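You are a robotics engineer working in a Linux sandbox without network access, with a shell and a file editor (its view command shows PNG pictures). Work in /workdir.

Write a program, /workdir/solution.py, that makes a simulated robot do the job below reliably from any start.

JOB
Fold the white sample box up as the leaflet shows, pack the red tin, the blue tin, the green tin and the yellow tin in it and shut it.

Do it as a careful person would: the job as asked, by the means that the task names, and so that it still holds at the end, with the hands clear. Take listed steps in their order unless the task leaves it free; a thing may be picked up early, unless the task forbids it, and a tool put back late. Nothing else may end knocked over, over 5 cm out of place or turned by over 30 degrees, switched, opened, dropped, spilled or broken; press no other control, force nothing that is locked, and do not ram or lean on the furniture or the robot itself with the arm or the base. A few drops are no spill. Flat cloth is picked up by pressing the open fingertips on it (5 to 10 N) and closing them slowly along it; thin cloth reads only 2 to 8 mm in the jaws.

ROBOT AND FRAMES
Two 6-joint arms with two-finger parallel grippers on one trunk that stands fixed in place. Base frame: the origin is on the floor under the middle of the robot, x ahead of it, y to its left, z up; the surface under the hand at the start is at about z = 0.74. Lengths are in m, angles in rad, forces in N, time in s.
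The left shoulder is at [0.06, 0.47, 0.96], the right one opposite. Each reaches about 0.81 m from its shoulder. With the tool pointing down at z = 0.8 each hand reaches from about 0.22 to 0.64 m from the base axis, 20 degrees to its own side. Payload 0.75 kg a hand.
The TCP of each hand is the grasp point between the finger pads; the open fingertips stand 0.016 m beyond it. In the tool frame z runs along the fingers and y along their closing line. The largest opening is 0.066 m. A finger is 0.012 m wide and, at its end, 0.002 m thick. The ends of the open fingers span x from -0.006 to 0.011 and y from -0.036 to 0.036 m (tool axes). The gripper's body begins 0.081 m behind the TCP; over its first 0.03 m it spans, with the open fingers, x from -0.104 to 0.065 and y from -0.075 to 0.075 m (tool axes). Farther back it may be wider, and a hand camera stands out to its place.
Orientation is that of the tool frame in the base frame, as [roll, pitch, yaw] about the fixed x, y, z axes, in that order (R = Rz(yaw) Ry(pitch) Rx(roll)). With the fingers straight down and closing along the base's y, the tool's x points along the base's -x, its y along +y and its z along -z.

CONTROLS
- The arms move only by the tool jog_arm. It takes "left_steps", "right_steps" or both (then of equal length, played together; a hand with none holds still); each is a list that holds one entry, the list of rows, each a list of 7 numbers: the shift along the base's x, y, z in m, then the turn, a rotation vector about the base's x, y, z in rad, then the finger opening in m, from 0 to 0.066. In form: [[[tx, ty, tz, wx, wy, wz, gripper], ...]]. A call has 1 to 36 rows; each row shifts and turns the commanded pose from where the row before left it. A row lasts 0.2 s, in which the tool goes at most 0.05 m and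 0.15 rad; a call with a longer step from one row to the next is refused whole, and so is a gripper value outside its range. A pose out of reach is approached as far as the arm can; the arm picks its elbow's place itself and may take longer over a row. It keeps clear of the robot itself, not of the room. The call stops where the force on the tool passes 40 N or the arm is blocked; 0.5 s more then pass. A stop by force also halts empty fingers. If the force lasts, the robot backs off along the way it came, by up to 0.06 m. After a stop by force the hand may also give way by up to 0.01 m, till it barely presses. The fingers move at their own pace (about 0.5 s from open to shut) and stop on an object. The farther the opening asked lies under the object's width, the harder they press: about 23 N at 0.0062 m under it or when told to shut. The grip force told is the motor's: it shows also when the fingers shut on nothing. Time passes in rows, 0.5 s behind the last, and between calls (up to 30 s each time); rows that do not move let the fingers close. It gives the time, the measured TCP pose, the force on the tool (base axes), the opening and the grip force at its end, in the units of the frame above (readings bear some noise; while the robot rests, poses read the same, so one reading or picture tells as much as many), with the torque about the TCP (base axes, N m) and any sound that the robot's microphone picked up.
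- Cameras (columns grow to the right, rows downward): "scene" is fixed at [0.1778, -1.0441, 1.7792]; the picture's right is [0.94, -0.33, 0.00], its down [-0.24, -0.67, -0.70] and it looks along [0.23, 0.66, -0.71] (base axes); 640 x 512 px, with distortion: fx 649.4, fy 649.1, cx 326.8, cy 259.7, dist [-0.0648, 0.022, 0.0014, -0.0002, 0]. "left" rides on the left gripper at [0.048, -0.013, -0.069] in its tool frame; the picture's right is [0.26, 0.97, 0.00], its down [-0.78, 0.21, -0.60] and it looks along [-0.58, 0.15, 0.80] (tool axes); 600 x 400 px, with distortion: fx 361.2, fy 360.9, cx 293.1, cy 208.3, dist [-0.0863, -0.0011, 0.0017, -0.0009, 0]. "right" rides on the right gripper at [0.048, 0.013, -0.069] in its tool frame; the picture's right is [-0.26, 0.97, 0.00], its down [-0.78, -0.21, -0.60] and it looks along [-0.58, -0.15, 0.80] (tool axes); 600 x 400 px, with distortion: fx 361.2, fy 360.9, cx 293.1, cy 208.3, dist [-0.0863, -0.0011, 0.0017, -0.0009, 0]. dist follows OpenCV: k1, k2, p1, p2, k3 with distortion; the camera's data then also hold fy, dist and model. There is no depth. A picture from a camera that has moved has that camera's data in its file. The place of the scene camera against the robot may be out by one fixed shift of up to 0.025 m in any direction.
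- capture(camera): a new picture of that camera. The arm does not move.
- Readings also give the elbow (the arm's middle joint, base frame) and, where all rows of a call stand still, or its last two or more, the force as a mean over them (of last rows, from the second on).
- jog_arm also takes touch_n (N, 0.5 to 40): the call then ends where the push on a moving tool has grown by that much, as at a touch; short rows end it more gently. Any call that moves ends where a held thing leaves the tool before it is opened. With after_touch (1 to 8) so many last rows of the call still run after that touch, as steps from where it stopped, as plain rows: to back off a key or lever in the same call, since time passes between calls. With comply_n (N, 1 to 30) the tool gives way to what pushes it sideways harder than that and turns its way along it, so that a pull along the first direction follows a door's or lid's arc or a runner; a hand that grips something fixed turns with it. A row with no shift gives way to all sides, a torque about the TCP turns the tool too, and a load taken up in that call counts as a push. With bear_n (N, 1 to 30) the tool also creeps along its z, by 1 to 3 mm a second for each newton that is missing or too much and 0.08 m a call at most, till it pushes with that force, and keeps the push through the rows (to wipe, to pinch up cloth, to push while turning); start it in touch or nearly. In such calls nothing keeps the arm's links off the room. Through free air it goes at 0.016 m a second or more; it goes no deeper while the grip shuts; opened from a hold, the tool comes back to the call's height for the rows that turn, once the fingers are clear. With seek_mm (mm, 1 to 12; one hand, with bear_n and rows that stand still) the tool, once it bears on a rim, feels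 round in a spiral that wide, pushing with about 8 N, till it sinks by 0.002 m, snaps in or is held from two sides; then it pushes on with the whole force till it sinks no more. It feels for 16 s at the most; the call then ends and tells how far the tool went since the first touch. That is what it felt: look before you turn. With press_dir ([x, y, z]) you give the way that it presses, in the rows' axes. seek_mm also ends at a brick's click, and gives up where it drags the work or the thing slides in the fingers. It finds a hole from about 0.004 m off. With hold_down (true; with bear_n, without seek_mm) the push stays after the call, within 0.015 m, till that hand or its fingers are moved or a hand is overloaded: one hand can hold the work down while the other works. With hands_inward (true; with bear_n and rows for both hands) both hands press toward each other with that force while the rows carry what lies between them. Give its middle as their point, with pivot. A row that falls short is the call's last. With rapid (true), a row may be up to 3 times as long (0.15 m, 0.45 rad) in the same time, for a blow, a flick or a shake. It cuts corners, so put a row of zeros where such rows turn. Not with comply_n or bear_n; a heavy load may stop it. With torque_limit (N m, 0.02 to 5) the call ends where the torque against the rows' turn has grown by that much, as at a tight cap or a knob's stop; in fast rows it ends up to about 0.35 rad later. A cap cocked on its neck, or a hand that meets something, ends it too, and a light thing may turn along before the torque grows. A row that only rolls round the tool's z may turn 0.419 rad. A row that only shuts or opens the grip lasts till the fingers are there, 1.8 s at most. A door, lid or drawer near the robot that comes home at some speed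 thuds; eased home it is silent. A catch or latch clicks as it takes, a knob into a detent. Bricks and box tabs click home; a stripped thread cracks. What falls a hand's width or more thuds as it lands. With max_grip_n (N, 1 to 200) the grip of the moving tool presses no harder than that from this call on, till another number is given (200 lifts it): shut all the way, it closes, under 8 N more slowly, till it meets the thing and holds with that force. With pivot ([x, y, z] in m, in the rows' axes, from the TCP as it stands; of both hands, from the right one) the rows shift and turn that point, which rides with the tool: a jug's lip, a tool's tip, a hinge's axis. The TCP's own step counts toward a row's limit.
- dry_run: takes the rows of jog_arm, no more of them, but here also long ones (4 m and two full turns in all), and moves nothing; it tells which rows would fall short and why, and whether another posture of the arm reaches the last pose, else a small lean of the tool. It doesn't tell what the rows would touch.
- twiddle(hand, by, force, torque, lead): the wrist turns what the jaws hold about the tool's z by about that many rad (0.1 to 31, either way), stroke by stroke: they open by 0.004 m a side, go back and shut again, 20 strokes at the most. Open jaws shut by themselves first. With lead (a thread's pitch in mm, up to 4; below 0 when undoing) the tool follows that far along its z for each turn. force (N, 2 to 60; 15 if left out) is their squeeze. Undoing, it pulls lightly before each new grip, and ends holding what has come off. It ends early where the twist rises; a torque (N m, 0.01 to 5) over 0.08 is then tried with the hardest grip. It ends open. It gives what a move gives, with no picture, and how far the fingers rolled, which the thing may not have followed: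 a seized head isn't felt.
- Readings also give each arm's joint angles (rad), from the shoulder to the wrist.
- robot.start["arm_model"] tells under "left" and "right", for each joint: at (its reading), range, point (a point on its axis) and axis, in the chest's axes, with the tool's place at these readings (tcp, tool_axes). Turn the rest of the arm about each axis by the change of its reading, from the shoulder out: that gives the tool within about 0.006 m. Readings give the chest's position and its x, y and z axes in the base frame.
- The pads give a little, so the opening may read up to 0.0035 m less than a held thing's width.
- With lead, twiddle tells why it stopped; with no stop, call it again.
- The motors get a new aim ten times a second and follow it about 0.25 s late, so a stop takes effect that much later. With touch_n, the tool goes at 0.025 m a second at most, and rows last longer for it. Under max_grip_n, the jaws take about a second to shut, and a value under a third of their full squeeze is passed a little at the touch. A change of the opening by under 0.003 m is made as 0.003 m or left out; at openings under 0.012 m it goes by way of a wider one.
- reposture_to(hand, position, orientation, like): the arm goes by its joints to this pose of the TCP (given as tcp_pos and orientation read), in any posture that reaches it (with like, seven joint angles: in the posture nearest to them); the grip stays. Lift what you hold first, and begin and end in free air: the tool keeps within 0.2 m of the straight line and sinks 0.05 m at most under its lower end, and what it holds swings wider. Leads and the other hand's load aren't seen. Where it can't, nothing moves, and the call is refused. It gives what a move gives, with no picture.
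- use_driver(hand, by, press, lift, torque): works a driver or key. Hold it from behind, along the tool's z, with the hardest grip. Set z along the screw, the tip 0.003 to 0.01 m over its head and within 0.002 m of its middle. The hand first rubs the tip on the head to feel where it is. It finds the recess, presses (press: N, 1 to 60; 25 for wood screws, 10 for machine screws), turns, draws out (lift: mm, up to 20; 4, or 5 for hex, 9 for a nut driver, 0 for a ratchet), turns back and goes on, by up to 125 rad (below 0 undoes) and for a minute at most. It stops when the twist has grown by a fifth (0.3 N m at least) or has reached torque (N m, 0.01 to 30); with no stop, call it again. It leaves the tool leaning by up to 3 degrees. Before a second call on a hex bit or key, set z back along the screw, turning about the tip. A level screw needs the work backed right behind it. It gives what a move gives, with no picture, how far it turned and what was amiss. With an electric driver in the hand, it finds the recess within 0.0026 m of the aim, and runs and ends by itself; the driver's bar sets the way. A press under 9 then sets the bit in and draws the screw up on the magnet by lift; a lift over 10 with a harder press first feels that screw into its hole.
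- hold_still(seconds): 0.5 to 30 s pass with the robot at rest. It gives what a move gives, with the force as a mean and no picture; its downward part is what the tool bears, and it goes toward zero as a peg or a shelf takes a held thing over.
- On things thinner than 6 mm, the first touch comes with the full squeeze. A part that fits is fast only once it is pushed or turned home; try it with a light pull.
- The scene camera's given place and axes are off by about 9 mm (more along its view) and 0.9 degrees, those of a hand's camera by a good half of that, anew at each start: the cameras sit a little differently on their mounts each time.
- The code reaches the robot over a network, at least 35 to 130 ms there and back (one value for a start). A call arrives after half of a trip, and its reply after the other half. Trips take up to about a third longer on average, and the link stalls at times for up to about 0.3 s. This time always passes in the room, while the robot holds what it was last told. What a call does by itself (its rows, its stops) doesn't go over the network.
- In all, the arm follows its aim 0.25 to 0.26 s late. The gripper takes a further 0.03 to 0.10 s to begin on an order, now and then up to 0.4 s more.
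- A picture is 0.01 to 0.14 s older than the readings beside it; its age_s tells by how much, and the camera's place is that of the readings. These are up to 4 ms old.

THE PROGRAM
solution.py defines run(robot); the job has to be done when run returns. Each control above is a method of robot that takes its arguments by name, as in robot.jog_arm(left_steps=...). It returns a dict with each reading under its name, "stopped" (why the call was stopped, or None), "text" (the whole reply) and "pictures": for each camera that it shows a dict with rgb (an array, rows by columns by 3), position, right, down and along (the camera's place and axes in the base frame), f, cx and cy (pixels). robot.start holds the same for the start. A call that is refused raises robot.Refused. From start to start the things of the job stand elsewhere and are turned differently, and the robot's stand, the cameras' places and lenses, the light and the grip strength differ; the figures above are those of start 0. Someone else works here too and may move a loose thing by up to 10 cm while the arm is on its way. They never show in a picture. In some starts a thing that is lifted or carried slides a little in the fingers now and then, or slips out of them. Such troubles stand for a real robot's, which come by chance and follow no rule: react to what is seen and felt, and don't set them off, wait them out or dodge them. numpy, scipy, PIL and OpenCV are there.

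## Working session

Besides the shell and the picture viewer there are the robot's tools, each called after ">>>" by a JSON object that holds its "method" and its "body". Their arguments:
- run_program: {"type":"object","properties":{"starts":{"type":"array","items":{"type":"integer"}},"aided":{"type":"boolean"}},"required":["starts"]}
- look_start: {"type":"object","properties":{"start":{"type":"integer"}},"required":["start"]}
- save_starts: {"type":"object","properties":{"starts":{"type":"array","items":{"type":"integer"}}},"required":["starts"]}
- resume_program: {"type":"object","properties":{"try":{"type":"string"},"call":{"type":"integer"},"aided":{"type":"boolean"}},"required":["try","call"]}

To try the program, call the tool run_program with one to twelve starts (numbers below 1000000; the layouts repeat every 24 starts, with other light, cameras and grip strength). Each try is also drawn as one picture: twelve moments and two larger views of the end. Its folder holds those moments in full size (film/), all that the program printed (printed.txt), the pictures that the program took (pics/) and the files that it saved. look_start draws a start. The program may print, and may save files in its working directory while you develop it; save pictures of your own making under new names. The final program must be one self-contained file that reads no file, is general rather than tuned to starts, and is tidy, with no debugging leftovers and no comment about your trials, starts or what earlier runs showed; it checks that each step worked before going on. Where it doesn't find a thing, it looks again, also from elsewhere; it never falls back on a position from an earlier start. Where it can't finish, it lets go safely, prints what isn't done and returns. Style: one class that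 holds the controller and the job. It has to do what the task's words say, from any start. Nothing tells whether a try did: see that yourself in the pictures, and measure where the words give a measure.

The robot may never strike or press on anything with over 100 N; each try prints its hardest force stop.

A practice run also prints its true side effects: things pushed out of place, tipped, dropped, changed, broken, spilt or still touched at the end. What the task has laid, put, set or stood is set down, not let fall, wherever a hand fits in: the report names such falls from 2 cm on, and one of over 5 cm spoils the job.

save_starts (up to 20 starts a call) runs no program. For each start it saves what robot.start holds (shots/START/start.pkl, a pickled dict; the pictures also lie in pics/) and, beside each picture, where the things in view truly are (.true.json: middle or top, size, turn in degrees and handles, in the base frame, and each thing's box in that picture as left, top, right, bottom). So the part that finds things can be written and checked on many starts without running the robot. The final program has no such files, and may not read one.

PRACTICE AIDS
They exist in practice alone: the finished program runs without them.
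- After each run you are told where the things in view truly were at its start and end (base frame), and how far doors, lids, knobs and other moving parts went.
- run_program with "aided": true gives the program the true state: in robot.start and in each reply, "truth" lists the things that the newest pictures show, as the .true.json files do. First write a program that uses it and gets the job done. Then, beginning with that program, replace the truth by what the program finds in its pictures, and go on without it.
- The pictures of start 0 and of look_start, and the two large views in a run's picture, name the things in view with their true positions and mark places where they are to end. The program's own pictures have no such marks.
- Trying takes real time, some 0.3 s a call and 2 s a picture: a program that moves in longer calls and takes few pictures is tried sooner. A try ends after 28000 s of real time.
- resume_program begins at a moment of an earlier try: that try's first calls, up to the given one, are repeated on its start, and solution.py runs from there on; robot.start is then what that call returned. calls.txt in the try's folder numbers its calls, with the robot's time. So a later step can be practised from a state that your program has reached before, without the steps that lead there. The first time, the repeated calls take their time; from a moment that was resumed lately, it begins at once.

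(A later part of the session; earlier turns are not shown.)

```bash
cd /workdir; ls; ls dev runs
```

```text
dev
pics
runs
shots
solution.py
start0
v
dev:
a1.py
a2.py
a3.py
a4.py
a5.py
a6.py
base.py
core.py
e1.py
e2.py
e3.py
fits.pkl
kin.py
model.py
see.py
t1.py
vis.py

runs:
003_start0
004_start12
005_start12
006_start17
006_start7
```

```bash
cd /workdir/dev; cat core.py
```

```text
"""Folds the white sample box, packs the four tins in it and shuts it."""
import cv2
import numpy as np
from scipy.optimize import least_squares
from scipy.spatial.transform import Rotation

HANDS = ("left", "right")
OTHER = {"left": "right", "right": "left"}
SIDE = {"left": 1, "right": -1}
X, Y, Z = np.eye(3)
TABLE = 0.74
OPEN = 0.066

# The arm: links, joint ranges, the hand camera's mount and the middle of the fingertips (tool axes).
SHOULDER = {hand: np.array([0.06, 0.47 * SIDE[hand], 0.96]) for hand in HANDS}
UPPER_ARM = np.array([0.05955, 0.0, 0.3])
FOREARM = 0.3
WRIST_TO_TCP = 0.19974
JOINT_LOW = np.array([-3.0, -1.7, 0.27, -2.9, 0.25, -2.95])
JOINT_HIGH = np.array([3.0, 1.21, 3.0, 2.9, 2.17, 2.95])
CAMERA_PLACE = {hand: np.array([0.0477, -0.0126 * SIDE[hand], -0.0692]) for hand in HANDS}
CAMERA_TURN = {"left": np.radians([-31.15, -23.98, 72.48]), "right": np.radians([-25.67, -33.36, 100.85])}
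TIP = np.array([0.004, 0.0, 0.0151])
# Spread of an arm's unknowns: joint zeros, its foot's shift and lean, its camera's shift and turn.
ARM_SPREAD = np.r_[[0.03] * 6, [0.005] * 3, [0.004] * 2, [0.006] * 3, [0.008] * 3]

# The blank in mm, as it lies flat: x runs to its right side, y to the lid. Each panel has a parent,
# a point on its crease, the crease's axis and the right half (or right one of a pair) of its outline.
CARD = 0.003
BLANK = (
    ("floor", None, (0, 0), (1, 0), [(91.5, -81.5), (91.5, 81.5)]),
    ("side*", "floor", (91.5, 0), (0, -1), [(91.5, -78.3), (130.8, -78.3), (130.8, 78.3), (91.5, 78.3)]),
    ("front ear*", "side*", (0, -78.3), (-1, 0),
     [(94.7, -127.5), (118.6, -127.5), (128.9, -108.5), (128.9, -78.3), (94.7, -78.3)]),
    ("back ear*", "side*", (0, 78.3), (1, 0), [(94.5, 78.3), (128.5, 78.3), (128.5, 104), (118.4, 124), (94.5, 124)]),
    ("front", "floor", (0, -81.5), (-1, 0), [(91.5, -120.5), (91.5, -81.5)]),
    ("rim", "front", (0, -120.5), (-1, 0), [(87.3, -127.5), (87.3, -120.5)]),
    ("inner", "rim", (0, -127.5), (-1, 0), [(85, -163), (87.3, -127.5)]),
    ("back", "floor", (0, 81.5), (1, 0), [(91.5, 81.5), (91.5, 120.5)]),
    ("lid", "back", (0, 120.5), (1, 0), [(87.2, 120.5), (87.2, 271)]),
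    ("wing*", "lid", (87.2, 0), (0, -1),
     [(87.2, 126), (94.5, 128.2), (101.5, 134), (109, 144), (117.3, 160), (117.3, 253), (87.2, 265)]),
    ("flap", "lid", (0, 271), (1, 0), [(81, 271), (71, 300.5)]),
)
TAB = [(33, -163), (34, -166), (65, -166), (66, -163)]
SLOT = [(32, -72.5), (68, -72.5), (68, -76.5), (32, -76.5)]


class Unfinished(Exception):
    """A step could not be done."""


class BoxPacker:
    """The controller and the job."""

    def __init__(self, robot):
        self.robot = robot
        self.reading = robot.start
        self.calibration = {hand: np.zeros(len(ARM_SPREAD)) for hand in HANDS}
        self.aim = {hand: self.joints(hand) for hand in HANDS}
        self.goal = {hand: self.joints(hand) for hand in HANDS}
        self.way = {hand: np.ones(6) for hand in HANDS}
        self.trim = {hand: np.zeros((2, 6)) for hand in HANDS}
        self.grip = {hand: OPEN for hand in HANDS}
        self.build_blank()
        self.box_place = np.array([0.0, 0.0, TABLE + CARD / 2])
        self.box_axes = np.eye(3)
        self.fold = np.zeros(len(self.names))

    # ------------------------------------------------------------------ kinematics

    @staticmethod
    def turn(vector):
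        """Matrix of a rotation vector."""
        x, y, z = vector
        angle = np.sqrt(x * x + y * y + z * z) + 1e-12
        cross = np.array([[0, -z, y], [z, 0, -x], [-y, x, 0]]) / angle
        return np.eye(3) + np.sin(angle) * cross + (1 - np.cos(angle)) * cross @ cross

    @staticmethod
    def turn_vector(matrix):
        return Rotation.from_matrix(matrix).as_rotvec()

    @staticmethod
    def unit(vector):
        return np.asarray(vector, float) / (np.linalg.norm(vector, axis=-1, keepdims=True) + 1e-12)

    def pointing(self, azimuth, tilt, roll=0.0):
        """Tool axes with the fingers tilted from straight down toward an azimuth (degrees)."""
        azimuth, tilt, roll = np.radians([azimuth, tilt, roll])
        return self.turn(Z * azimuth) @ self.turn(Y * (np.pi - tilt)) @ self.turn(Z * roll)

    def links(self, hand, q):
        """Elbow, wrist, TCP, tool axes and joint axes for the joint angles q."""
        frames = [np.eye(3)]
        for axis, angle in zip((Z, Y, Y, Z, Y, Z), q):
            frames.append(frames[-1] @ self.turn(axis * angle))
        elbow = SHOULDER[hand] + frames[2] @ UPPER_ARM
        wrist = elbow + frames[3][:, 2] * FOREARM
        axes = np.array([frame[:, column] for frame, column in zip(frames, (2, 1, 1, 2, 1, 2))])
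        return elbow, wrist, wrist + frames[6][:, 2] * WRIST_TO_TCP, frames[6], axes

    def solve(self, hand, tcp, axes):
        """Joint angles for a TCP pose; out of reach, the elbow's angle lies under its range."""
        wrist = tcp - WRIST_TO_TCP * axes[:, 2] - SHOULDER[hand]
        upper, crank = np.linalg.norm(UPPER_ARM), np.arctan2(UPPER_ARM[0], UPPER_ARM[2])
        cosine = (wrist @ wrist - upper ** 2 - FOREARM ** 2) / (2 * upper * FOREARM)
        bend = np.arccos(np.clip(cosine, -1, 1))
        waist = np.arctan2(wrist[1], wrist[0])
        shoulder = (np.arctan2(np.hypot(*wrist[:2]), wrist[2]) - crank
                    - np.arctan2(FOREARM * np.sin(bend), upper + FOREARM * np.cos(bend)))
        rest = (self.turn(Z * waist) @ self.turn(Y * (shoulder + bend + crank))).T @ axes
        return np.array([waist, shoulder, bend + crank - max(cosine - 1, 0), np.arctan2(rest[1, 2], rest[0, 2]),
                         np.arccos(np.clip(rest[2, 2], -1, 1)), np.arctan2(rest[2, 1], -rest[2, 0])])

    def joints(self, hand):
        """Joint angles as read; the TCP reading tells them more finely than the encoders do."""
        axes = Rotation.from_euler("xyz", self.reading[hand + "_orientation"]).as_matrix()
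        return self.solve(hand, np.array(self.reading[hand + "_tcp_pos"]), axes)

    def tip(self, hand, q=None, calibration=None):
        """True place and axes of the fingertips for read joint angles."""
        c = self.calibration[hand] if calibration is None else calibration
        _, _, tcp, axes, _ = self.links(hand, (self.joints(hand) if q is None else q) + c[:6])
        lean = self.turn([c[9], c[10], 0])
        return SHOULDER[hand] + c[6:9] + lean @ (tcp + axes @ TIP - SHOULDER[hand]), lean @ axes

    def joints_for(self, hand, place, axes):
        """The joint readings at which the fingertips truly have this pose."""
        c = self.calibration[hand]
        back = self.turn([c[9], c[10], 0]).T
        tcp = SHOULDER[hand] + back @ (place - axes @ TIP - SHOULDER[hand] - c[6:9])
        return self.solve(hand, tcp, back @ axes) - c[:6]

    def camera(self, hand, q=None, calibration=None):
        """True place and axes (right, down, along) of a hand's camera."""
        c = self.calibration[hand] if calibration is None else calibration
        place, axes = self.tip(hand, q, c)
        return (place + axes @ (CAMERA_PLACE[hand] + c[11:14] - TIP),
                axes @ self.turn(c[14:17]) @ self.turn(CAMERA_TURN[hand]))

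    @staticmethod
    def joint_room(q):
        """How far the joints are from the ends of their ranges; negative beyond them."""
        return min(np.min(q - JOINT_LOW), np.min(JOINT_HIGH - q))

    # ------------------------------------------------------------------ motion

    def call(self, name, **arguments):
        reply = getattr(self.robot, name)(**arguments)
        if "left_tcp_pos" in reply:
            self.reading = reply
        return reply

    def lead(self, hand, q, way):
        """How far the joints' aims must lead them against their weight and friction."""
        elbow, wrist, _, axes, joint_axes = self.links(hand, q)
        shoulder = SHOULDER[hand]
        pivots = np.array([shoulder, shoulder, elbow, wrist, wrist, wrist])
        load = np.zeros(6)
        for mass, place, bearers in ((0.79, shoulder + 0.85 * (elbow - shoulder), 2),
                                     (0.73, elbow + 0.62 * (wrist - elbow), 3),
                                     (0.71, wrist + axes @ [-0.02, 0, 0.1], 6)):
            arm = place - pivots
            load[:bearers] += 9.81 * mass * (arm[:, 0] * joint_axes[:, 1] - arm[:, 1] * joint_axes[:, 0])[:bearers]
        sag = load * [0, 0.19, 0.09, 0.7, 0.7, 0.5]
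        friction = np.abs(load) * [0, 0.10, 0, 0, 0, 0] + [0.17, 0.25, 0.4, 0.15, 0.25, 0.2]
        return np.radians(way * friction - sag) + np.where(way > 0, self.trim[hand][1], self.trim[hand][0])

    def drive(self, tracks, rest=0, **options):
        """Plays tracks of (joint angles, opening), one row each, with sag and friction allowed for."""
        count = max(len(track) for track in tracks.values())
        aims = {}
        for hand, track in tracks.items():
            aims[hand] = [(self.aim[hand], self.grip[hand])]
            extreme = self.goal[hand]
            for q, grip in track + track[-1:] * (count - len(track) + rest):
                change = (q - extreme) * self.way[hand]
                self.way[hand] = np.where(change < -0.0012, -self.way[hand], self.way[hand])
                extreme = np.where((change > 0) | (change < -0.0012), q, extreme)
                aim = np.clip(q + self.lead(hand, q, self.way[hand]), JOINT_LOW - 0.05, JOINT_HIGH + 0.005)
                aims[hand].append((aim, grip))
            self.goal[hand], self.grip[hand] = track[-1]
            self.aim[hand] = aims[hand][-1][0]
        rows = {hand: [] for hand in tracks}
        for k in range(count + rest):
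            for parts in range(1, 60):
                cut = {hand: self.rows_between(hand, aims[hand][k][0], *aims[hand][k + 1], parts) for hand in tracks}
                sizes = np.linalg.norm(np.vstack(list(cut.values()))[:, :6].reshape(-1, 2, 3), axis=2)
                if np.all(sizes < [0.049, 0.148]):
                    break
            for hand in tracks:
                rows[hand] += cut[hand]
        total = len(next(iter(rows.values())))
        for first in range(0, total, 36):
            steps = {hand + "_steps": [rows[hand][first:first + 36]] for hand in tracks}
            reply = self.call("jog_arm", **steps, **options)
            if reply["stopped"] or any("out of reach" in key for key in reply):
                return False
        return True

    def rows_between(self, hand, start, end, grip, parts):
        poses = [self.links(hand, start + (end - start) * k / parts)[2:4] for k in range(parts + 1)]
        return [[*map(float, b[0] - a[0]), *map(float, self.turn_vector(b[1] @ a[1].T)), float(grip)]
                for a, b in zip(poses, poses[1:])]

    def line(self, hand, poses, step):
        """Track along straight lines through poses of (place, axes[, opening])."""
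        place, axes = self.tip(hand, self.goal[hand])
        grip, track = self.grip[hand], []
        for pose in poses:
            shift, twist = pose[0] - place, self.turn_vector(pose[1] @ axes.T)
            grip = pose[2] if len(pose) > 2 else grip
            count = int(max(np.linalg.norm(shift) / step, np.linalg.norm(twist) / min(12 * step, 0.13))) + 1
            for share in np.arange(1, count + 1) / count:
                track.append((self.joints_for(hand, place + share * shift, self.turn(share * twist) @ axes), grip))
            place, axes = pose[:2]
        return track

    def move(self, hand, *poses, step=0.006, **options):
        """Moves the fingertips in straight lines; step is the way per row."""
        return self.drive({hand: self.line(hand, poses, step)}, **options)

    def swing(self, hand, stations, grip):
        """Track through joint-angle stations in free air, slowing toward the end."""
        q, track = self.goal[hand], []
        for station in stations:
            way = np.linalg.norm(self.tip(hand, station)[0] - self.tip(hand, q)[0])
            count = int(max(way / 0.035, np.abs(station - q).max() / 0.125)) + 1
            track += [(q + (station - q) * k / count, grip) for k in range(1, count + 1)]
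            q = station
        before = track[-2][0] if len(track) > 1 else self.goal[hand]
        return track[:-1] + [(before + (q - before) * share, grip) for share in (0.6, 0.9, 1.0)]

    def settle(self, hand, tolerance=0.0012):
        """In free air: learns from what the joints fell short, and corrects till the tips are there."""
        goal = self.goal[hand]
        for _ in range(4):
            q = self.joints(hand)
            self.trim[hand][(self.way[hand] > 0).astype(int), range(6)] += 0.6 * np.clip(goal - q, -0.01, 0.01)
            self.trim[hand] = np.clip(self.trim[hand], -0.015, 0.015)
            if np.linalg.norm(self.tip(hand, goal)[0] - self.tip(hand, q)[0]) < tolerance:
                return
            self.goal[hand] = q
            self.drive({hand: [(goal, self.grip[hand])]}, rest=1)
```

```bash
cd /workdir/dev; cat see.py; cat t1.py; cat base.py; cat vis.py
```

```text
    # ------------------------------------------------------------------ the box's shape

    def build_blank(self):
        """Lists the panels, and sample points along their edges."""
        def mirrored(outline):
            return [(-x, y) for x, y in outline[::-1]]

        self.names, self.parents, self.creases, self.outlines = [], [], [], []
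        for name, parent, (x, y), (ax, ay), outline in BLANK:
            if name.endswith("*"):
                kinds = ((" right", x, ay, outline), (" left", -x, -ay, mirrored(outline)))
            else:
                kinds = (("", x, ay, outline + mirrored(outline)),)
            for suffix, crease_x, axis_y, corners in kinds:
                self.parents.append(self.names.index(parent.replace("*", suffix)) if parent else None)
                self.names.append(name.replace("*", suffix))
                self.creases.append((np.array([crease_x, y, 0]) / 1000, np.array([ax, axis_y, 0.0])))
                self.outlines.append(np.array(corners, np.float32) / 1000)
        self.carries = np.eye(len(self.names), dtype=bool)
        for panel in range(len(self.names) - 1, 0, -1):
            self.carries[self.parents[panel]] |= self.carries[panel]
        inner = self.names.index("inner")
        solid = list(enumerate(self.outlines)) + [(inner, np.float32(tab) / 1000) for tab in (TAB, mirrored(TAB))]
        holes = [(0, np.float32(slot) / 1000) for slot in (SLOT, mirrored(SLOT))]
        samples = []
        for number, (panel, corners) in enumerate(solid + holes):
            for a, b in zip(corners, np.roll(corners, -1, 0)):
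                count = max(int(np.linalg.norm(b - a) / 0.004), 1)
                out = self.unit([b[1] - a[1], a[0] - b[0]])
                for share in (np.arange(count) + 0.5) / count:
                    point = a + share * (b - a)
                    beside = [other for other, shape in solid if number < len(solid)
                              and cv2.pointPolygonTest(shape, tuple(point + 0.0005 * out), False) > 0]
                    if panel not in beside:
                        samples.append([*point, 0, *out, 0, panel, max(panel, beside[0]) if beside else 0])
        samples = np.array(samples)
        self.edge_point, self.edge_out = samples[:, :3], samples[:, 3:6]
        self.edge_panel, self.edge_crease = samples[:, 6:].T.astype(int)

    def panels(self, fold=None):
        """Origin and axes that take each panel from the flat blank to its place in the room."""
        fold = self.fold if fold is None else fold
        origins, axes = [self.box_place], [self.box_axes]
        for panel in range(1, len(self.names)):
            point, axis = self.creases[panel]
            parent = self.parents[panel]
            axes.append(axes[parent] @ self.turn(axis * fold[panel]))
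            origins.append(origins[parent] + (axes[parent] - axes[panel]) @ point)
        return np.array(origins), np.array(axes)

    def outside(self, panel, points):
        """How far points in a panel's plane lie outside its outline; negative within."""
        corners = self.outlines[panel]
        along = np.roll(corners, -1, 0) - corners
        normals = self.unit(np.c_[along[:, 1], -along[:, 0]])
        return (points[..., :2] @ normals.T - (corners * normals).sum(1)).max(-1)

    def at(self, x, y, z):
        """A point given in mm from the middle of the box's floor, z from the table."""
        return self.box_place + self.box_axes @ (np.array([x, y, z]) / 1000 - Z * CARD / 2)

    def angle(self, name):
        return np.degrees(self.fold[self.names.index(name)])

    def set_angle(self, name, degrees):
        self.fold[self.names.index(name)] = np.radians(degrees)

    def box_yaw(self):
        return np.arctan2(self.box_axes[1, 0], self.box_axes[0, 0])

    # ------------------------------------------------------------------ pictures

    @staticmethod
    def project(view, points):
        """Pixels of points in the room."""
        place, axes = view["pose"]
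        local = (points - place) @ axes
        x, y = (local[..., k] / np.maximum(local[..., 2], 1e-4) for k in (0, 1))
        k1, k2, p1, p2, _ = view["dist"]
        x, y = np.clip(x, -1.3, 1.3), np.clip(y, -1.0, 1.0)
        r2 = x * x + y * y
        gain = 1 + k1 * r2 + k2 * r2 * r2
        return np.stack([(x * gain + 2 * p1 * x * y + p2 * (r2 + 2 * x * x)) * view["f"] + view["cx"],
                         (y * gain + 2 * p2 * x * y + p1 * (r2 + 2 * y * y)) * view["fy"] + view["cy"]], -1)

    @staticmethod
    def pick(image, pixels, beyond=0):
        """Values of an image at an array of pixels (rows of lists of them)."""
        pixels = pixels.astype(np.float32)
        return cv2.remap(image, pixels[..., 0], pixels[..., 1], cv2.INTER_LINEAR, borderValue=beyond)

    def snap(self, hand):
        return self.make_view(hand, self.call("capture", camera=hand)["pictures"][hand])

    def make_view(self, hand, picture):
        """A hand camera's picture with its true pose, its whiteness and where the dark robot hides things."""
        rgb = picture["rgb"].astype(np.float32)
        white = cv2.GaussianBlur(rgb.min(2), (0, 0), 0.7)
        level = np.percentile(white, 97)
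        dark = (cv2.GaussianBlur(rgb.max(2), (0, 0), 1.0) < 0.4 * level).astype(np.uint8)
        dark = cv2.dilate(cv2.morphologyEx(dark, cv2.MORPH_OPEN, np.ones((13, 13))), np.ones((11, 11)))
        return dict(picture, hand=hand, q=self.joints(hand), pose=self.camera(hand), white=white / level, dark=dark,
                    opening=self.reading[hand + "_grip_width"])

    def visible_edges(self, view, fold=None, only=None):
        """Points on the box's edges that a view shows: place, way along the edge, way off the card, panel."""
        fold = self.fold if fold is None else fold
        origins, axes = self.panels(fold)
        eye = view["pose"][0]
        keep = (self.edge_crease == 0) | (np.abs(fold[self.edge_crease]) > 0.7)
        if only is not None:
            keep &= only[self.edge_panel]
        panel, crease = self.edge_panel[keep], self.edge_crease[keep]
        points = origins[panel] + np.einsum("nij,nj->ni", axes[panel], self.edge_point[keep])
        out = np.einsum("nij,nj->ni", axes[panel], self.edge_out[keep])
        normal = axes[panel][:, :, 2]
        facing = (self.unit(eye - points) * normal).sum(1)
        points = points + np.sign(facing)[:, None] * normal * CARD / 2
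        sees_inside = ((eye - origins) * axes[:, :, 2]).sum(1) > 0
        neighbour = np.where(crease == panel, np.array([0] + self.parents[1:])[crease], crease)
        keep = (np.abs(facing) > 0.1) & ((crease == 0) | ((facing < 0) & sees_inside[neighbour]))
        for other in range(len(self.names)):
            near, far = (eye - origins[other]) @ axes[other], (points - origins[other]) @ axes[other]
            through = (near[2] * far[:, 2] < 0) & (np.abs(far[:, 2]) > 0.002) & (panel != other)
            if through.any():
                hit = near + (far[through] - near) * (near[2] / (near[2] - far[through, 2:]))
                keep[through] &= self.outside(other, hit) > 0.002
        return points[keep], np.cross(normal, out)[keep], out[keep], panel[keep]

    def edge_profiles(self, view, edges, reach):
        """Across each edge point: the drop in whiteness at offsets up to reach, and where the picture tells it."""
        points, along, out, _ = edges
        pixels = self.project(view, points)
        tangent = self.unit(self.project(view, points + 1e-4 * along) - pixels)
        across = np.c_[tangent[:, 1], -tangent[:, 0]]
        across *= np.sign(((self.project(view, points + 1e-4 * out) - pixels) * across).sum(1))[:, None]
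        offsets = np.arange(-reach - 2, reach + 2.01, 0.5)
        spots = pixels[:, None] + offsets[:, None] * across[:, None]
        white = self.pick(view["white"], spots)
        clear = self.pick(view["dark"], spots, 1) == 0
        clear &= np.all((spots > 3) & (spots < np.array(view["white"].shape[::-1]) - 4), axis=2)
        return pixels, across, offsets[2:-2], white[:, :-4] - white[:, 4:], clear[:, 2:-2]

    def match_edges(self, view, reach):
        """Pairs the visible edge points with the nearest card edges in the picture."""
        edges = self.visible_edges(view)
        pixels, across, offsets, drop, clear = self.edge_profiles(view, edges, reach)
        peak = (drop >= np.roll(drop, 1, 1)) & (drop > np.roll(drop, -1, 1)) & (np.abs(offsets) <= reach)
        merit = (peak & clear & (drop > 0.04)) * np.minimum(drop, 0.15) * np.exp(-0.5 * (offsets / reach) ** 2)
        good = np.flatnonzero((merit.max(1) > 0) & clear[:, len(offsets) // 2])
        best = merit[good].argmax(1)
        before, here, after = (drop[good, best + k] for k in (-1, 0, 1))
        offset = offsets[best] + 0.25 * (before - after) / (before - 2 * here + after - 1e-9)
        return edges[0][good], edges[3][good], pixels[good] + offset[:, None] * across[good], across[good]

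    def fit_box(self, view, shift, lift, bend, reaches, slack=1.0):
        """Fits the box's pose and creases, and the camera's pose, to a view; returns how many edge points agree.

        shift, lift and bend say how far the box may have slid, risen and folded (m, m, rad per crease);
        slack scales how far the camera may lie from where the calibration puts it.
        """
        spread = np.r_[[0.001 * slack] * 3, [0.005 * slack] * 3, shift, shift, lift, lift * 8, lift * 8, shift * 8,
                       np.broadcast_to(bend, self.fold.shape)[1:]] + 1e-7
        total = np.zeros(len(spread))
        for reach in reaches:
            points, panel, found, across = self.match_edges(view, reach)
            if len(points) < 12:
                return 0
            origins, axes = self.panels()
            pixels = self.project(view, points)
            miss = ((pixels - found) * across).sum(1)
            slope = np.stack([((self.project(view, points + 1e-5 * e) - pixels) * across).sum(1)
                              for e in (X, Y, Z)], 1) / 1e-5
            columns = [-slope, -np.cross(points - view["pose"][0], slope),
                       slope, np.cross(points - self.box_place, slope)]
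            for k, (point, axis) in list(enumerate(self.creases))[1:]:
                lever = points - origins[k] - axes[k] @ point
                columns.append(np.cross(lever, slope) @ (axes[k] @ axis) * self.carries[k, panel])
            jacobian = np.column_stack(columns)
            step = np.zeros(len(spread))
            for scale in np.maximum(reach / np.array([2.0, 3.0, 4.0, 5.0]), 0.8):
                weight = 0.2 / scale ** 2 / (1 + ((miss + jacobian @ step) / scale) ** 2) ** 2
                step = -np.linalg.solve(jacobian.T @ (weight[:, None] * jacobian) + np.diag(spread ** -2.0),
                                        jacobian.T @ (weight * miss) + total / spread ** 2)
            total += step
            view["pose"] = (view["pose"][0] + step[:3], self.turn(step[3:6]) @ view["pose"][1])
            self.box_place = self.box_place + step[6:9]
            self.box_axes = self.turn(step[9:12]) @ self.box_axes
            self.fold = self.fold + np.r_[0, step[12:]]
        return int(np.sum(np.abs(miss + jacobian @ step) < 1.0))

    def find_blank(self, view):
        """Searches the whole table for the flat blank; returns how well its shape matches."""
        cell = 0.004
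        xs, ys = np.meshgrid(np.arange(-0.1, 1.0, cell), np.arange(-0.55, 0.6, cell))
        pixels = self.project(view, np.stack([xs, ys, np.full_like(xs, TABLE + CARD)], -1))
        seen = self.pick(view["dark"], pixels, 1) == 0
        rgb = cv2.GaussianBlur(view["rgb"].astype(np.float32), (0, 0), 1.0)
        pale = self.pick(rgb[..., 2] / (rgb[..., 0] + 1), pixels)
        bright = seen & (self.pick(view["white"], pixels) > 0.5)
        if bright.sum() < 500:
            return 0.0
        limit = cv2.threshold(np.uint8(np.clip(pale[bright], 0, 1.27) * 200), 0, 1, cv2.THRESH_OTSU)[0] / 200
        evidence = np.float32(np.where(bright & (pale > limit), 1, -1) * seen)
        best = (0.0,)
        for yaw in np.radians(np.arange(-180, 180, 3)):
            shape = np.zeros((171, 171), np.uint8)
            for outline in self.outlines:
                corners = outline @ self.turn(Z * yaw)[:2, :2].T / cell + 85
                cv2.fillPoly(shape, [np.round(corners * 16).astype(np.int32)], 1, shift=4)
            pattern = 2 * np.float32(shape) - cv2.dilate(shape, np.ones((9, 9)))
            _, score, _, (column, row) = cv2.minMaxLoc(cv2.matchTemplate(evidence, pattern, cv2.TM_CCORR))
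            best = max(best, (score / np.abs(pattern).sum(), xs[0, column + 85], ys[row + 85, 0], yaw))
        if best[0] > 0:
            self.box_place = np.array([best[1], best[2], TABLE + CARD / 2])
            self.box_axes = self.turn(Z * best[3])
        return best[0]

    # ------------------------------------------------------------------ calibration

    def fit_mount(self, hand, views):
        """Finds the camera's place on the hand from the outline of the open fingers."""
        shade = np.max([view["rgb"].max(2) for view in views], axis=0).astype(np.float32)
        shade = cv2.GaussianBlur(shade / np.percentile(shade, 80), (0, 0), 0.7)
        points, along = [], []
        for side in (1, -1):
            y = views[0]["opening"] / 2 - 0.0002
            for start, way, lengths, sense in (([0.0087, y + 0.003, TIP[2]], [0.195, 0.454, -1], (0.002, 0.022), 1),
                                               ([-0.0008, y, TIP[2]], [-0.377, 0.107, -1], (0.002, 0.022), -1),
                                               ([-0.0008, y, TIP[2]], X, (0.002, 0.0075), 1)):
                for length in np.linspace(*lengths, 8):
                    points.append((start + length * np.array(way)) * [1, side, 1])
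                    along.append(np.array(way) * [1, side, 1] * side * sense)
        points, along = np.array(points), np.array(along)

        def pixels(shift, of):
            return self.project(dict(views[0], pose=(CAMERA_PLACE[hand] + shift, self.turn(CAMERA_TURN[hand]))), of)

        shift = np.zeros(3)
        for reach in (70, 50, 30, 15, 8, 4):
            here = pixels(shift, points)
            tangent = self.unit(pixels(shift, points + 1e-5 * along) - here)
            across = np.c_[tangent[:, 1], -tangent[:, 0]]
            offsets = np.arange(-reach - 3, reach + 3, 0.25)
            profile = self.pick(shade, here[:, None] + offsets[:, None] * across[:, None], 1)
            rise = (profile[:, 16:-8] - profile[:, 8:-16]) * (profile[:, :-24] < 0.4)
            found = here + offsets[12 + rise.argmax(1), None] * across
            fit = least_squares(lambda s: ((pixels(s, points) - found) * across).sum(1), shift,
                                loss="soft_l1", f_scale=reach / 8, x_scale=0.001)
            shift = fit.x
        if np.median(np.abs(fit.fun)) > 1.0:
            raise Unfinished(f"the {hand} camera does not show its fingers clearly")
        return shift

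    def calibrate(self, hand, views, anchored):
        """Finds an arm's true geometry from views of the flat blank; returns the share of edges that then fit.

        The first arm also fixes the blank's pose; the second is anchored to that pose.
        """
        centre = np.zeros(len(ARM_SPREAD) + 3)
        centre[11:14] = self.fit_mount(hand, views)
        spread = np.r_[ARM_SPREAD, np.array([0.05, 0.05, 0.2]) * (1e-4 if anchored else 1)]
        spread[11:14] = 0.0003
        lever = TIP - CAMERA_PLACE[hand]
        matches = [self.match_edges(view, 2) for view in views]

        def misses(values):
            unknown, wobble = values[:len(centre)], values[len(centre):].reshape(-1, 6)
            moved = self.turn(Z * unknown[-1])
            prior = unknown - centre
            prior[11:14] += np.cross(unknown[14:17], lever)
            parts = [prior / spread, wobble.ravel() / np.tile([0.001, 0.001, 0.001, 0.003, 0.003, 0.003], len(views))]
            for view, (points, _, found, across), play in zip(views, matches, wobble):
                placed = (points - self.box_place) @ moved.T + self.box_place + [unknown[-3], unknown[-2], 0]
                posed = dict(view, pose=self.camera(hand, view["q"] + play, unknown[:-3]))
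                parts.append(((self.project(posed, placed) - found) * across).sum(1) / 1.5)
            return np.concatenate(parts)

        fit = least_squares(misses, np.r_[centre, np.zeros(6 * len(views))], x_scale=0.01, max_nfev=12)
        self.calibration[hand] = fit.x[:len(ARM_SPREAD)]
        dx, dy, yaw = fit.x[len(ARM_SPREAD):len(centre)]
        self.box_place = self.box_place + [dx, dy, 0]
        self.box_axes = self.turn(Z * yaw) @ self.box_axes
        return np.mean(np.abs(fit.fun[len(fit.x):]) < 0.7)
import time
exec(open('core.py').read()+open('see.py').read())
from vis import load,pickle
import json
np.set_printoptions(suppress=True,linewidth=200,precision=4)
class R: pass
for st in(7,17):
    L=load(6,st); r=R(); r.start=L[0][2]; s=BoxPacker(r)
    t=time.time(); v=s.make_view('left',r.start['pictures']['left']); print(s.find_blank(v),s.box_place,np.degrees(s.box_yaw()),time.time()-t)
    for h in HANDS:
        V=[]
        for i,(n,k,x) in enumerate(L[:110]):
            if n=='capture' and k['camera']==h: s.reading=L[i-1][2]; V.append(s.make_view(h,x['pictures'][h]))
        t=time.time(); print([s.fit_box(v,0,0,0,(40,25,15,8,5,3,2),10) for v in V],time.time()-t)
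        for k in range(3):
            t=time.time(); b=s.box_place,s.box_axes
            print(h,s.calibrate(h,V[k*7:k*7+7],True),np.round(np.degrees(s.calibration[h][:6]),1),np.round(s.calibration[h][6:]*1000,1),round(time.time()-t,1))
            E=[]
            for v in V:
                cp,cR=s.camera(h,v['q']); tp=s.tip(h,v['q'])[0]; E.append(v['pose'][0]+v['pose'][1]@cR.T@(tp-cp)-tp)
            print('    tip err',np.round(np.median(E,0)*1000,1),np.round(1480*np.median(np.abs(E),0),1))
import numpy as np, pickle, cv2
from scipy.spatial.transform import Rotation as Ro
np.set_printoptions(suppress=True,linewidth=200,precision=4)
SH={'left':np.array([0.06,0.47,0.96]),'right':np.array([0.06,-0.47,0.96])}
LIM=np.array([[-3.054,3.054],[-1.815,1.2217],[0.035,3.1],[-3.054,3.054],[-1.8326,2.199],[-3.054,3.054]])
def Rx(a): c,s=np.cos(a),np.sin(a); return np.array([[1,0,0],[0,c,-s],[0,s,c]])
def Ry(a): c,s=np.cos(a),np.sin(a); return np.array([[c,0,s],[0,1,0],[-s,0,c]])
def Rz(a): c,s=np.cos(a),np.sin(a); return np.array([[c,-s,0],[s,c,0],[0,0,1]])
def rv(w): return Ro.from_rotvec(w).as_matrix()
def lg(R): return Ro.from_matrix(R).as_rotvec()
rad=np.radians; deg=np.degrees
def canon(h,j):
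    q=np.array(j)[[0,1,3,4,5,6]]
    return q*[-1,1,1,-1,1,-1] if h=='left' else q
def fk(h,q,full=False):
    R=Rz(q[0]); p=SH[h].copy(); P=[p];A=[R[:,2]]
    P.append(p);A.append(R[:,1]); R=R@Ry(q[1]); p=p+R@[0.05955,0,0.3]
    P.append(p);A.append(R[:,1]); R=R@Ry(q[2]); p=p+R@[0,0,0.3]
    P.append(p);A.append(R[:,2]); R=R@Rz(q[3])
    P.append(p);A.append(R[:,1]); R=R@Ry(q[4])
    P.append(p);A.append(R[:,2]); R=R@Rz(q[5]); p=p+R@[0,0,0.19974]
    return (p,R,np.array(P),np.array(A)) if full else (p,R)
def ik(h,p,R):
    w=p-0.19974*R[:,2]-SH[h]; q1=np.arctan2(w[1],w[0]); r=np.hypot(w[0],w[1]); d=np.hypot(r,w[2])
    L1=np.hypot(0.3,0.05955); o=np.arctan2(0.05955,0.3)
    c=(d*d-L1*L1-0.09)/(2*L1*0.3)
    if abs(c)>1: return None
    e=np.arccos(c); q2=np.arctan2(r,w[2])-np.arctan2(0.3*np.sin(e),L1+0.3*c)-o; q3=e+o
    M=(Rz(q1)@Ry(q2+q3)).T@R
    return np.array([q1,q2,q3,np.arctan2(M[1,2],M[0,2]),np.arccos(np.clip(M[2,2],-1,1)),np.arctan2(M[2,1],-M[2,0])])
def ok(h,p,R):
    q=ik(h,p,R); return q is not None and bool(np.all(q>LIM[:,0]) and np.all(q<LIM[:,1]))
DOWN=np.diag([-1.,1,-1])
def orient(az,tilt=0,roll=0):
    """fingers point toward azimuth az, tilt from straight down; roll 0 = camera side toward the rear/below (degrees)"""
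    return Rz(rad(az))@Ry(-rad(tilt))@DOWN@Rz(rad(roll))
class Dev:
    def __init__(s,robot):
        s.robot=robot; s.r=robot.start; s.log=[('start',{},robot.start)]
        s.cmd={h:s.pose(h) for h in SH}; s.g={h:s.r[h+'_grip_width'] for h in SH}
    def pose(s,h): return np.array(s.r[h+'_tcp_pos']),Ro.from_euler('xyz',s.r[h+'_orientation']).as_matrix()
    def call(s,name,**k):
        r=getattr(s.robot,name)(**k); s.log.append((name,k,r))
        if 'left_tcp_pos' in r: s.r=r
        for key in r:
            if 'reach' in key: print(len(s.log)-1,key,r[key])
        if r['stopped']: print(len(s.log)-1,'STOP',r['stopped'])
        return r
    def go(s,v=0.03,still=0,opts={},**T):
        n=1;D={}
        for h,t in T.items():
            p0,R0=s.cmd[h]; p,R=np.array(t[0]),t[1]
            if len(t)>2: s.g[h]=t[2]
            if not ok(h,p,R): print('not reachable',h,p,ik(h,p,R))
            D[h]=np.r_[p-p0,lg(R@R0.T)]; s.cmd[h]=(p,R)
            n=max(n,int(max(np.linalg.norm(D[h][:3])/v,np.linalg.norm(D[h][3:])/0.14))+1)
        return s.call('jog_arm',**{h+'_steps':[[list(map(float,d/n))+[s.g[h]]]*n+[[0]*6+[s.g[h]]]*still] for h,d in D.items()},**opts)
    def cap(s,c): return s.call('capture',camera=c)
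    def save(s): pickle.dump([(n,k,dict(r)) for n,k,r in s.log],open('log.pkl','wb'))
def jac(h,q):
    p,R,P,A=fk(h,q,True); return np.vstack([np.cross(A,p-P).T,A.T])
def tau(h,r):
    q=canon(h,r[h+'_joint angles']); return jac(h,q).T@np.r_[r.get(h+'_mean force',r[h+'_wrist_force']),r[h+'_wrist_torque']]
def rowsq(h,Q,g):
    P=[fk(h,q) for q in Q]
    return [[*map(float,b[0]-a[0]),*map(float,lg(b[1]@a[1].T)),g] for a,b in zip(P,P[1:])]
def jgo(d,h,p,R,g=None,still=1):
    if g is not None: d.g[h]=g
    q0=ik(h,*d.cmd[h]); q1=ik(h,np.array(p),R); n=2
    while True:
        t=np.linspace(0,1,n+1); t=0.5*t+0.5*np.sin(t*np.pi/2); t=np.r_[t[:-1],(t[-2]+3)/4,1]
        rows=rowsq(h,q0+t[:,None]*(q1-q0),d.g[h]); a=np.array(rows)
        if np.linalg.norm(a[:,:3],axis=1).max()<0.04 and np.linalg.norm(a[:,3:6],axis=1).max()<0.145: break
        n+=1
    rows+=[[0]*6+[d.g[h]]]*still
    for i in range(0,len(rows),36): r=d.call('jog_arm',**{h+'_steps':[rows[i:i+36]]})
    d.cmd[h]=(np.array(p),R); return r
def sync(d,h,p,R):
    d.call('reposture_to',hand=h,position=list(map(float,p)),orientation=list(map(float,Ro.from_matrix(R).as_euler('xyz')))); d.cmd[h]=(np.array(p),R)
from base import *
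def proj(pic,P,cam=None):
    p,R=cam if cam is not None else campose(pic)
    X=(np.asarray(P)-p)@R; z=np.maximum(X[...,2],1e-4); x=X[...,0]/z; y=X[...,1]/z
    k1,k2,p1,p2,_=pic['dist']; r2=np.minimum(x*x+y*y,2.0); f=1+k1*r2+k2*r2*r2
    return np.stack([(x*f+2*p1*x*y+p2*(r2+2*x*x))*pic['f']+pic['cx'],(y*f+p1*(r2+2*y*y)+2*p2*x*y)*pic['fy']+pic['cy']],-1)
def campose(pic):
    R=np.c_[pic['right'],pic['down'],pic['along']]; u,_,v=np.linalg.svd(R)
    return np.array(pic['position']),u@v
def rays(pic,uv):
    K=np.array([[pic['f'],0,pic['cx']],[0,pic['fy'],pic['cy']],[0,0,1]])
    n=cv2.undistortPoints(np.array(uv,float).reshape(-1,1,2),K,np.array(pic['dist'],float)).reshape(-1,2)
    return np.c_[n,np.ones(len(n))]
def rectify(pic,cam,c,yaw,z=0.743,res=0.0005):
    X,Y=np.meshgrid(np.arange(-0.16,0.16,res),np.arange(0.33,-0.2,-res))
    P=np.stack([X,Y,0*X],-1)@Rz(yaw).T+[c[0],c[1],z]
    uv=proj(pic,P,cam).astype(np.float32)
    return cv2.remap(pic['rgb'],uv[...,0],uv[...,1],cv2.INTER_CUBIC)
def mosaic(L,n,path,sc=1):
    L=[cv2.resize(np.ascontiguousarray(a),None,fx=sc,fy=sc,interpolation=cv2.INTER_AREA if sc<1 else cv2.INTER_CUBIC) for a in L]
    H=max(a.shape[0] for a in L);W=max(a.shape[1] for a in L)
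    L=[np.pad(a,((0,H-a.shape[0]),(0,W-a.shape[1]),(0,0))) for a in L]
    while len(L)%n: L.append(L[0]*0)
    cv2.imwrite(path,np.vstack([np.hstack(L[i:i+n]) for i in range(0,len(L),n)])[:,:,::-1])
def load(n,s="*"):
    import glob
    return pickle.load(open(sorted(glob.glob(f'/workdir/runs/{n:03d}_start{s}'))[0]+'/log.pkl','rb'))
```

```bash
cd /workdir; ls start0 start0/pics pics | head -40; ls runs/006_start7 runs/006_start7/film | head -40; ls v | head -80
```

```text
pics:

start0:
pics

start0/pics:
000_left.json
000_left.png
000_right.json
000_right.png
000_scene.json
000_scene.png
runs/006_start7:
calls.txt
film
film.png
log.pkl
pics
printed.txt
solution.py

runs/006_start7/film:
00_0s.png
01_21s.png
02_39s.png
03_59s.png
04_80s.png
05_93s.png
06_115s.png
07_129s.png
08_155s.png
09_185s.png
10_215s.png
11_246s.png
a.png
m0.png
m1.png
m2.png
m3.png
```

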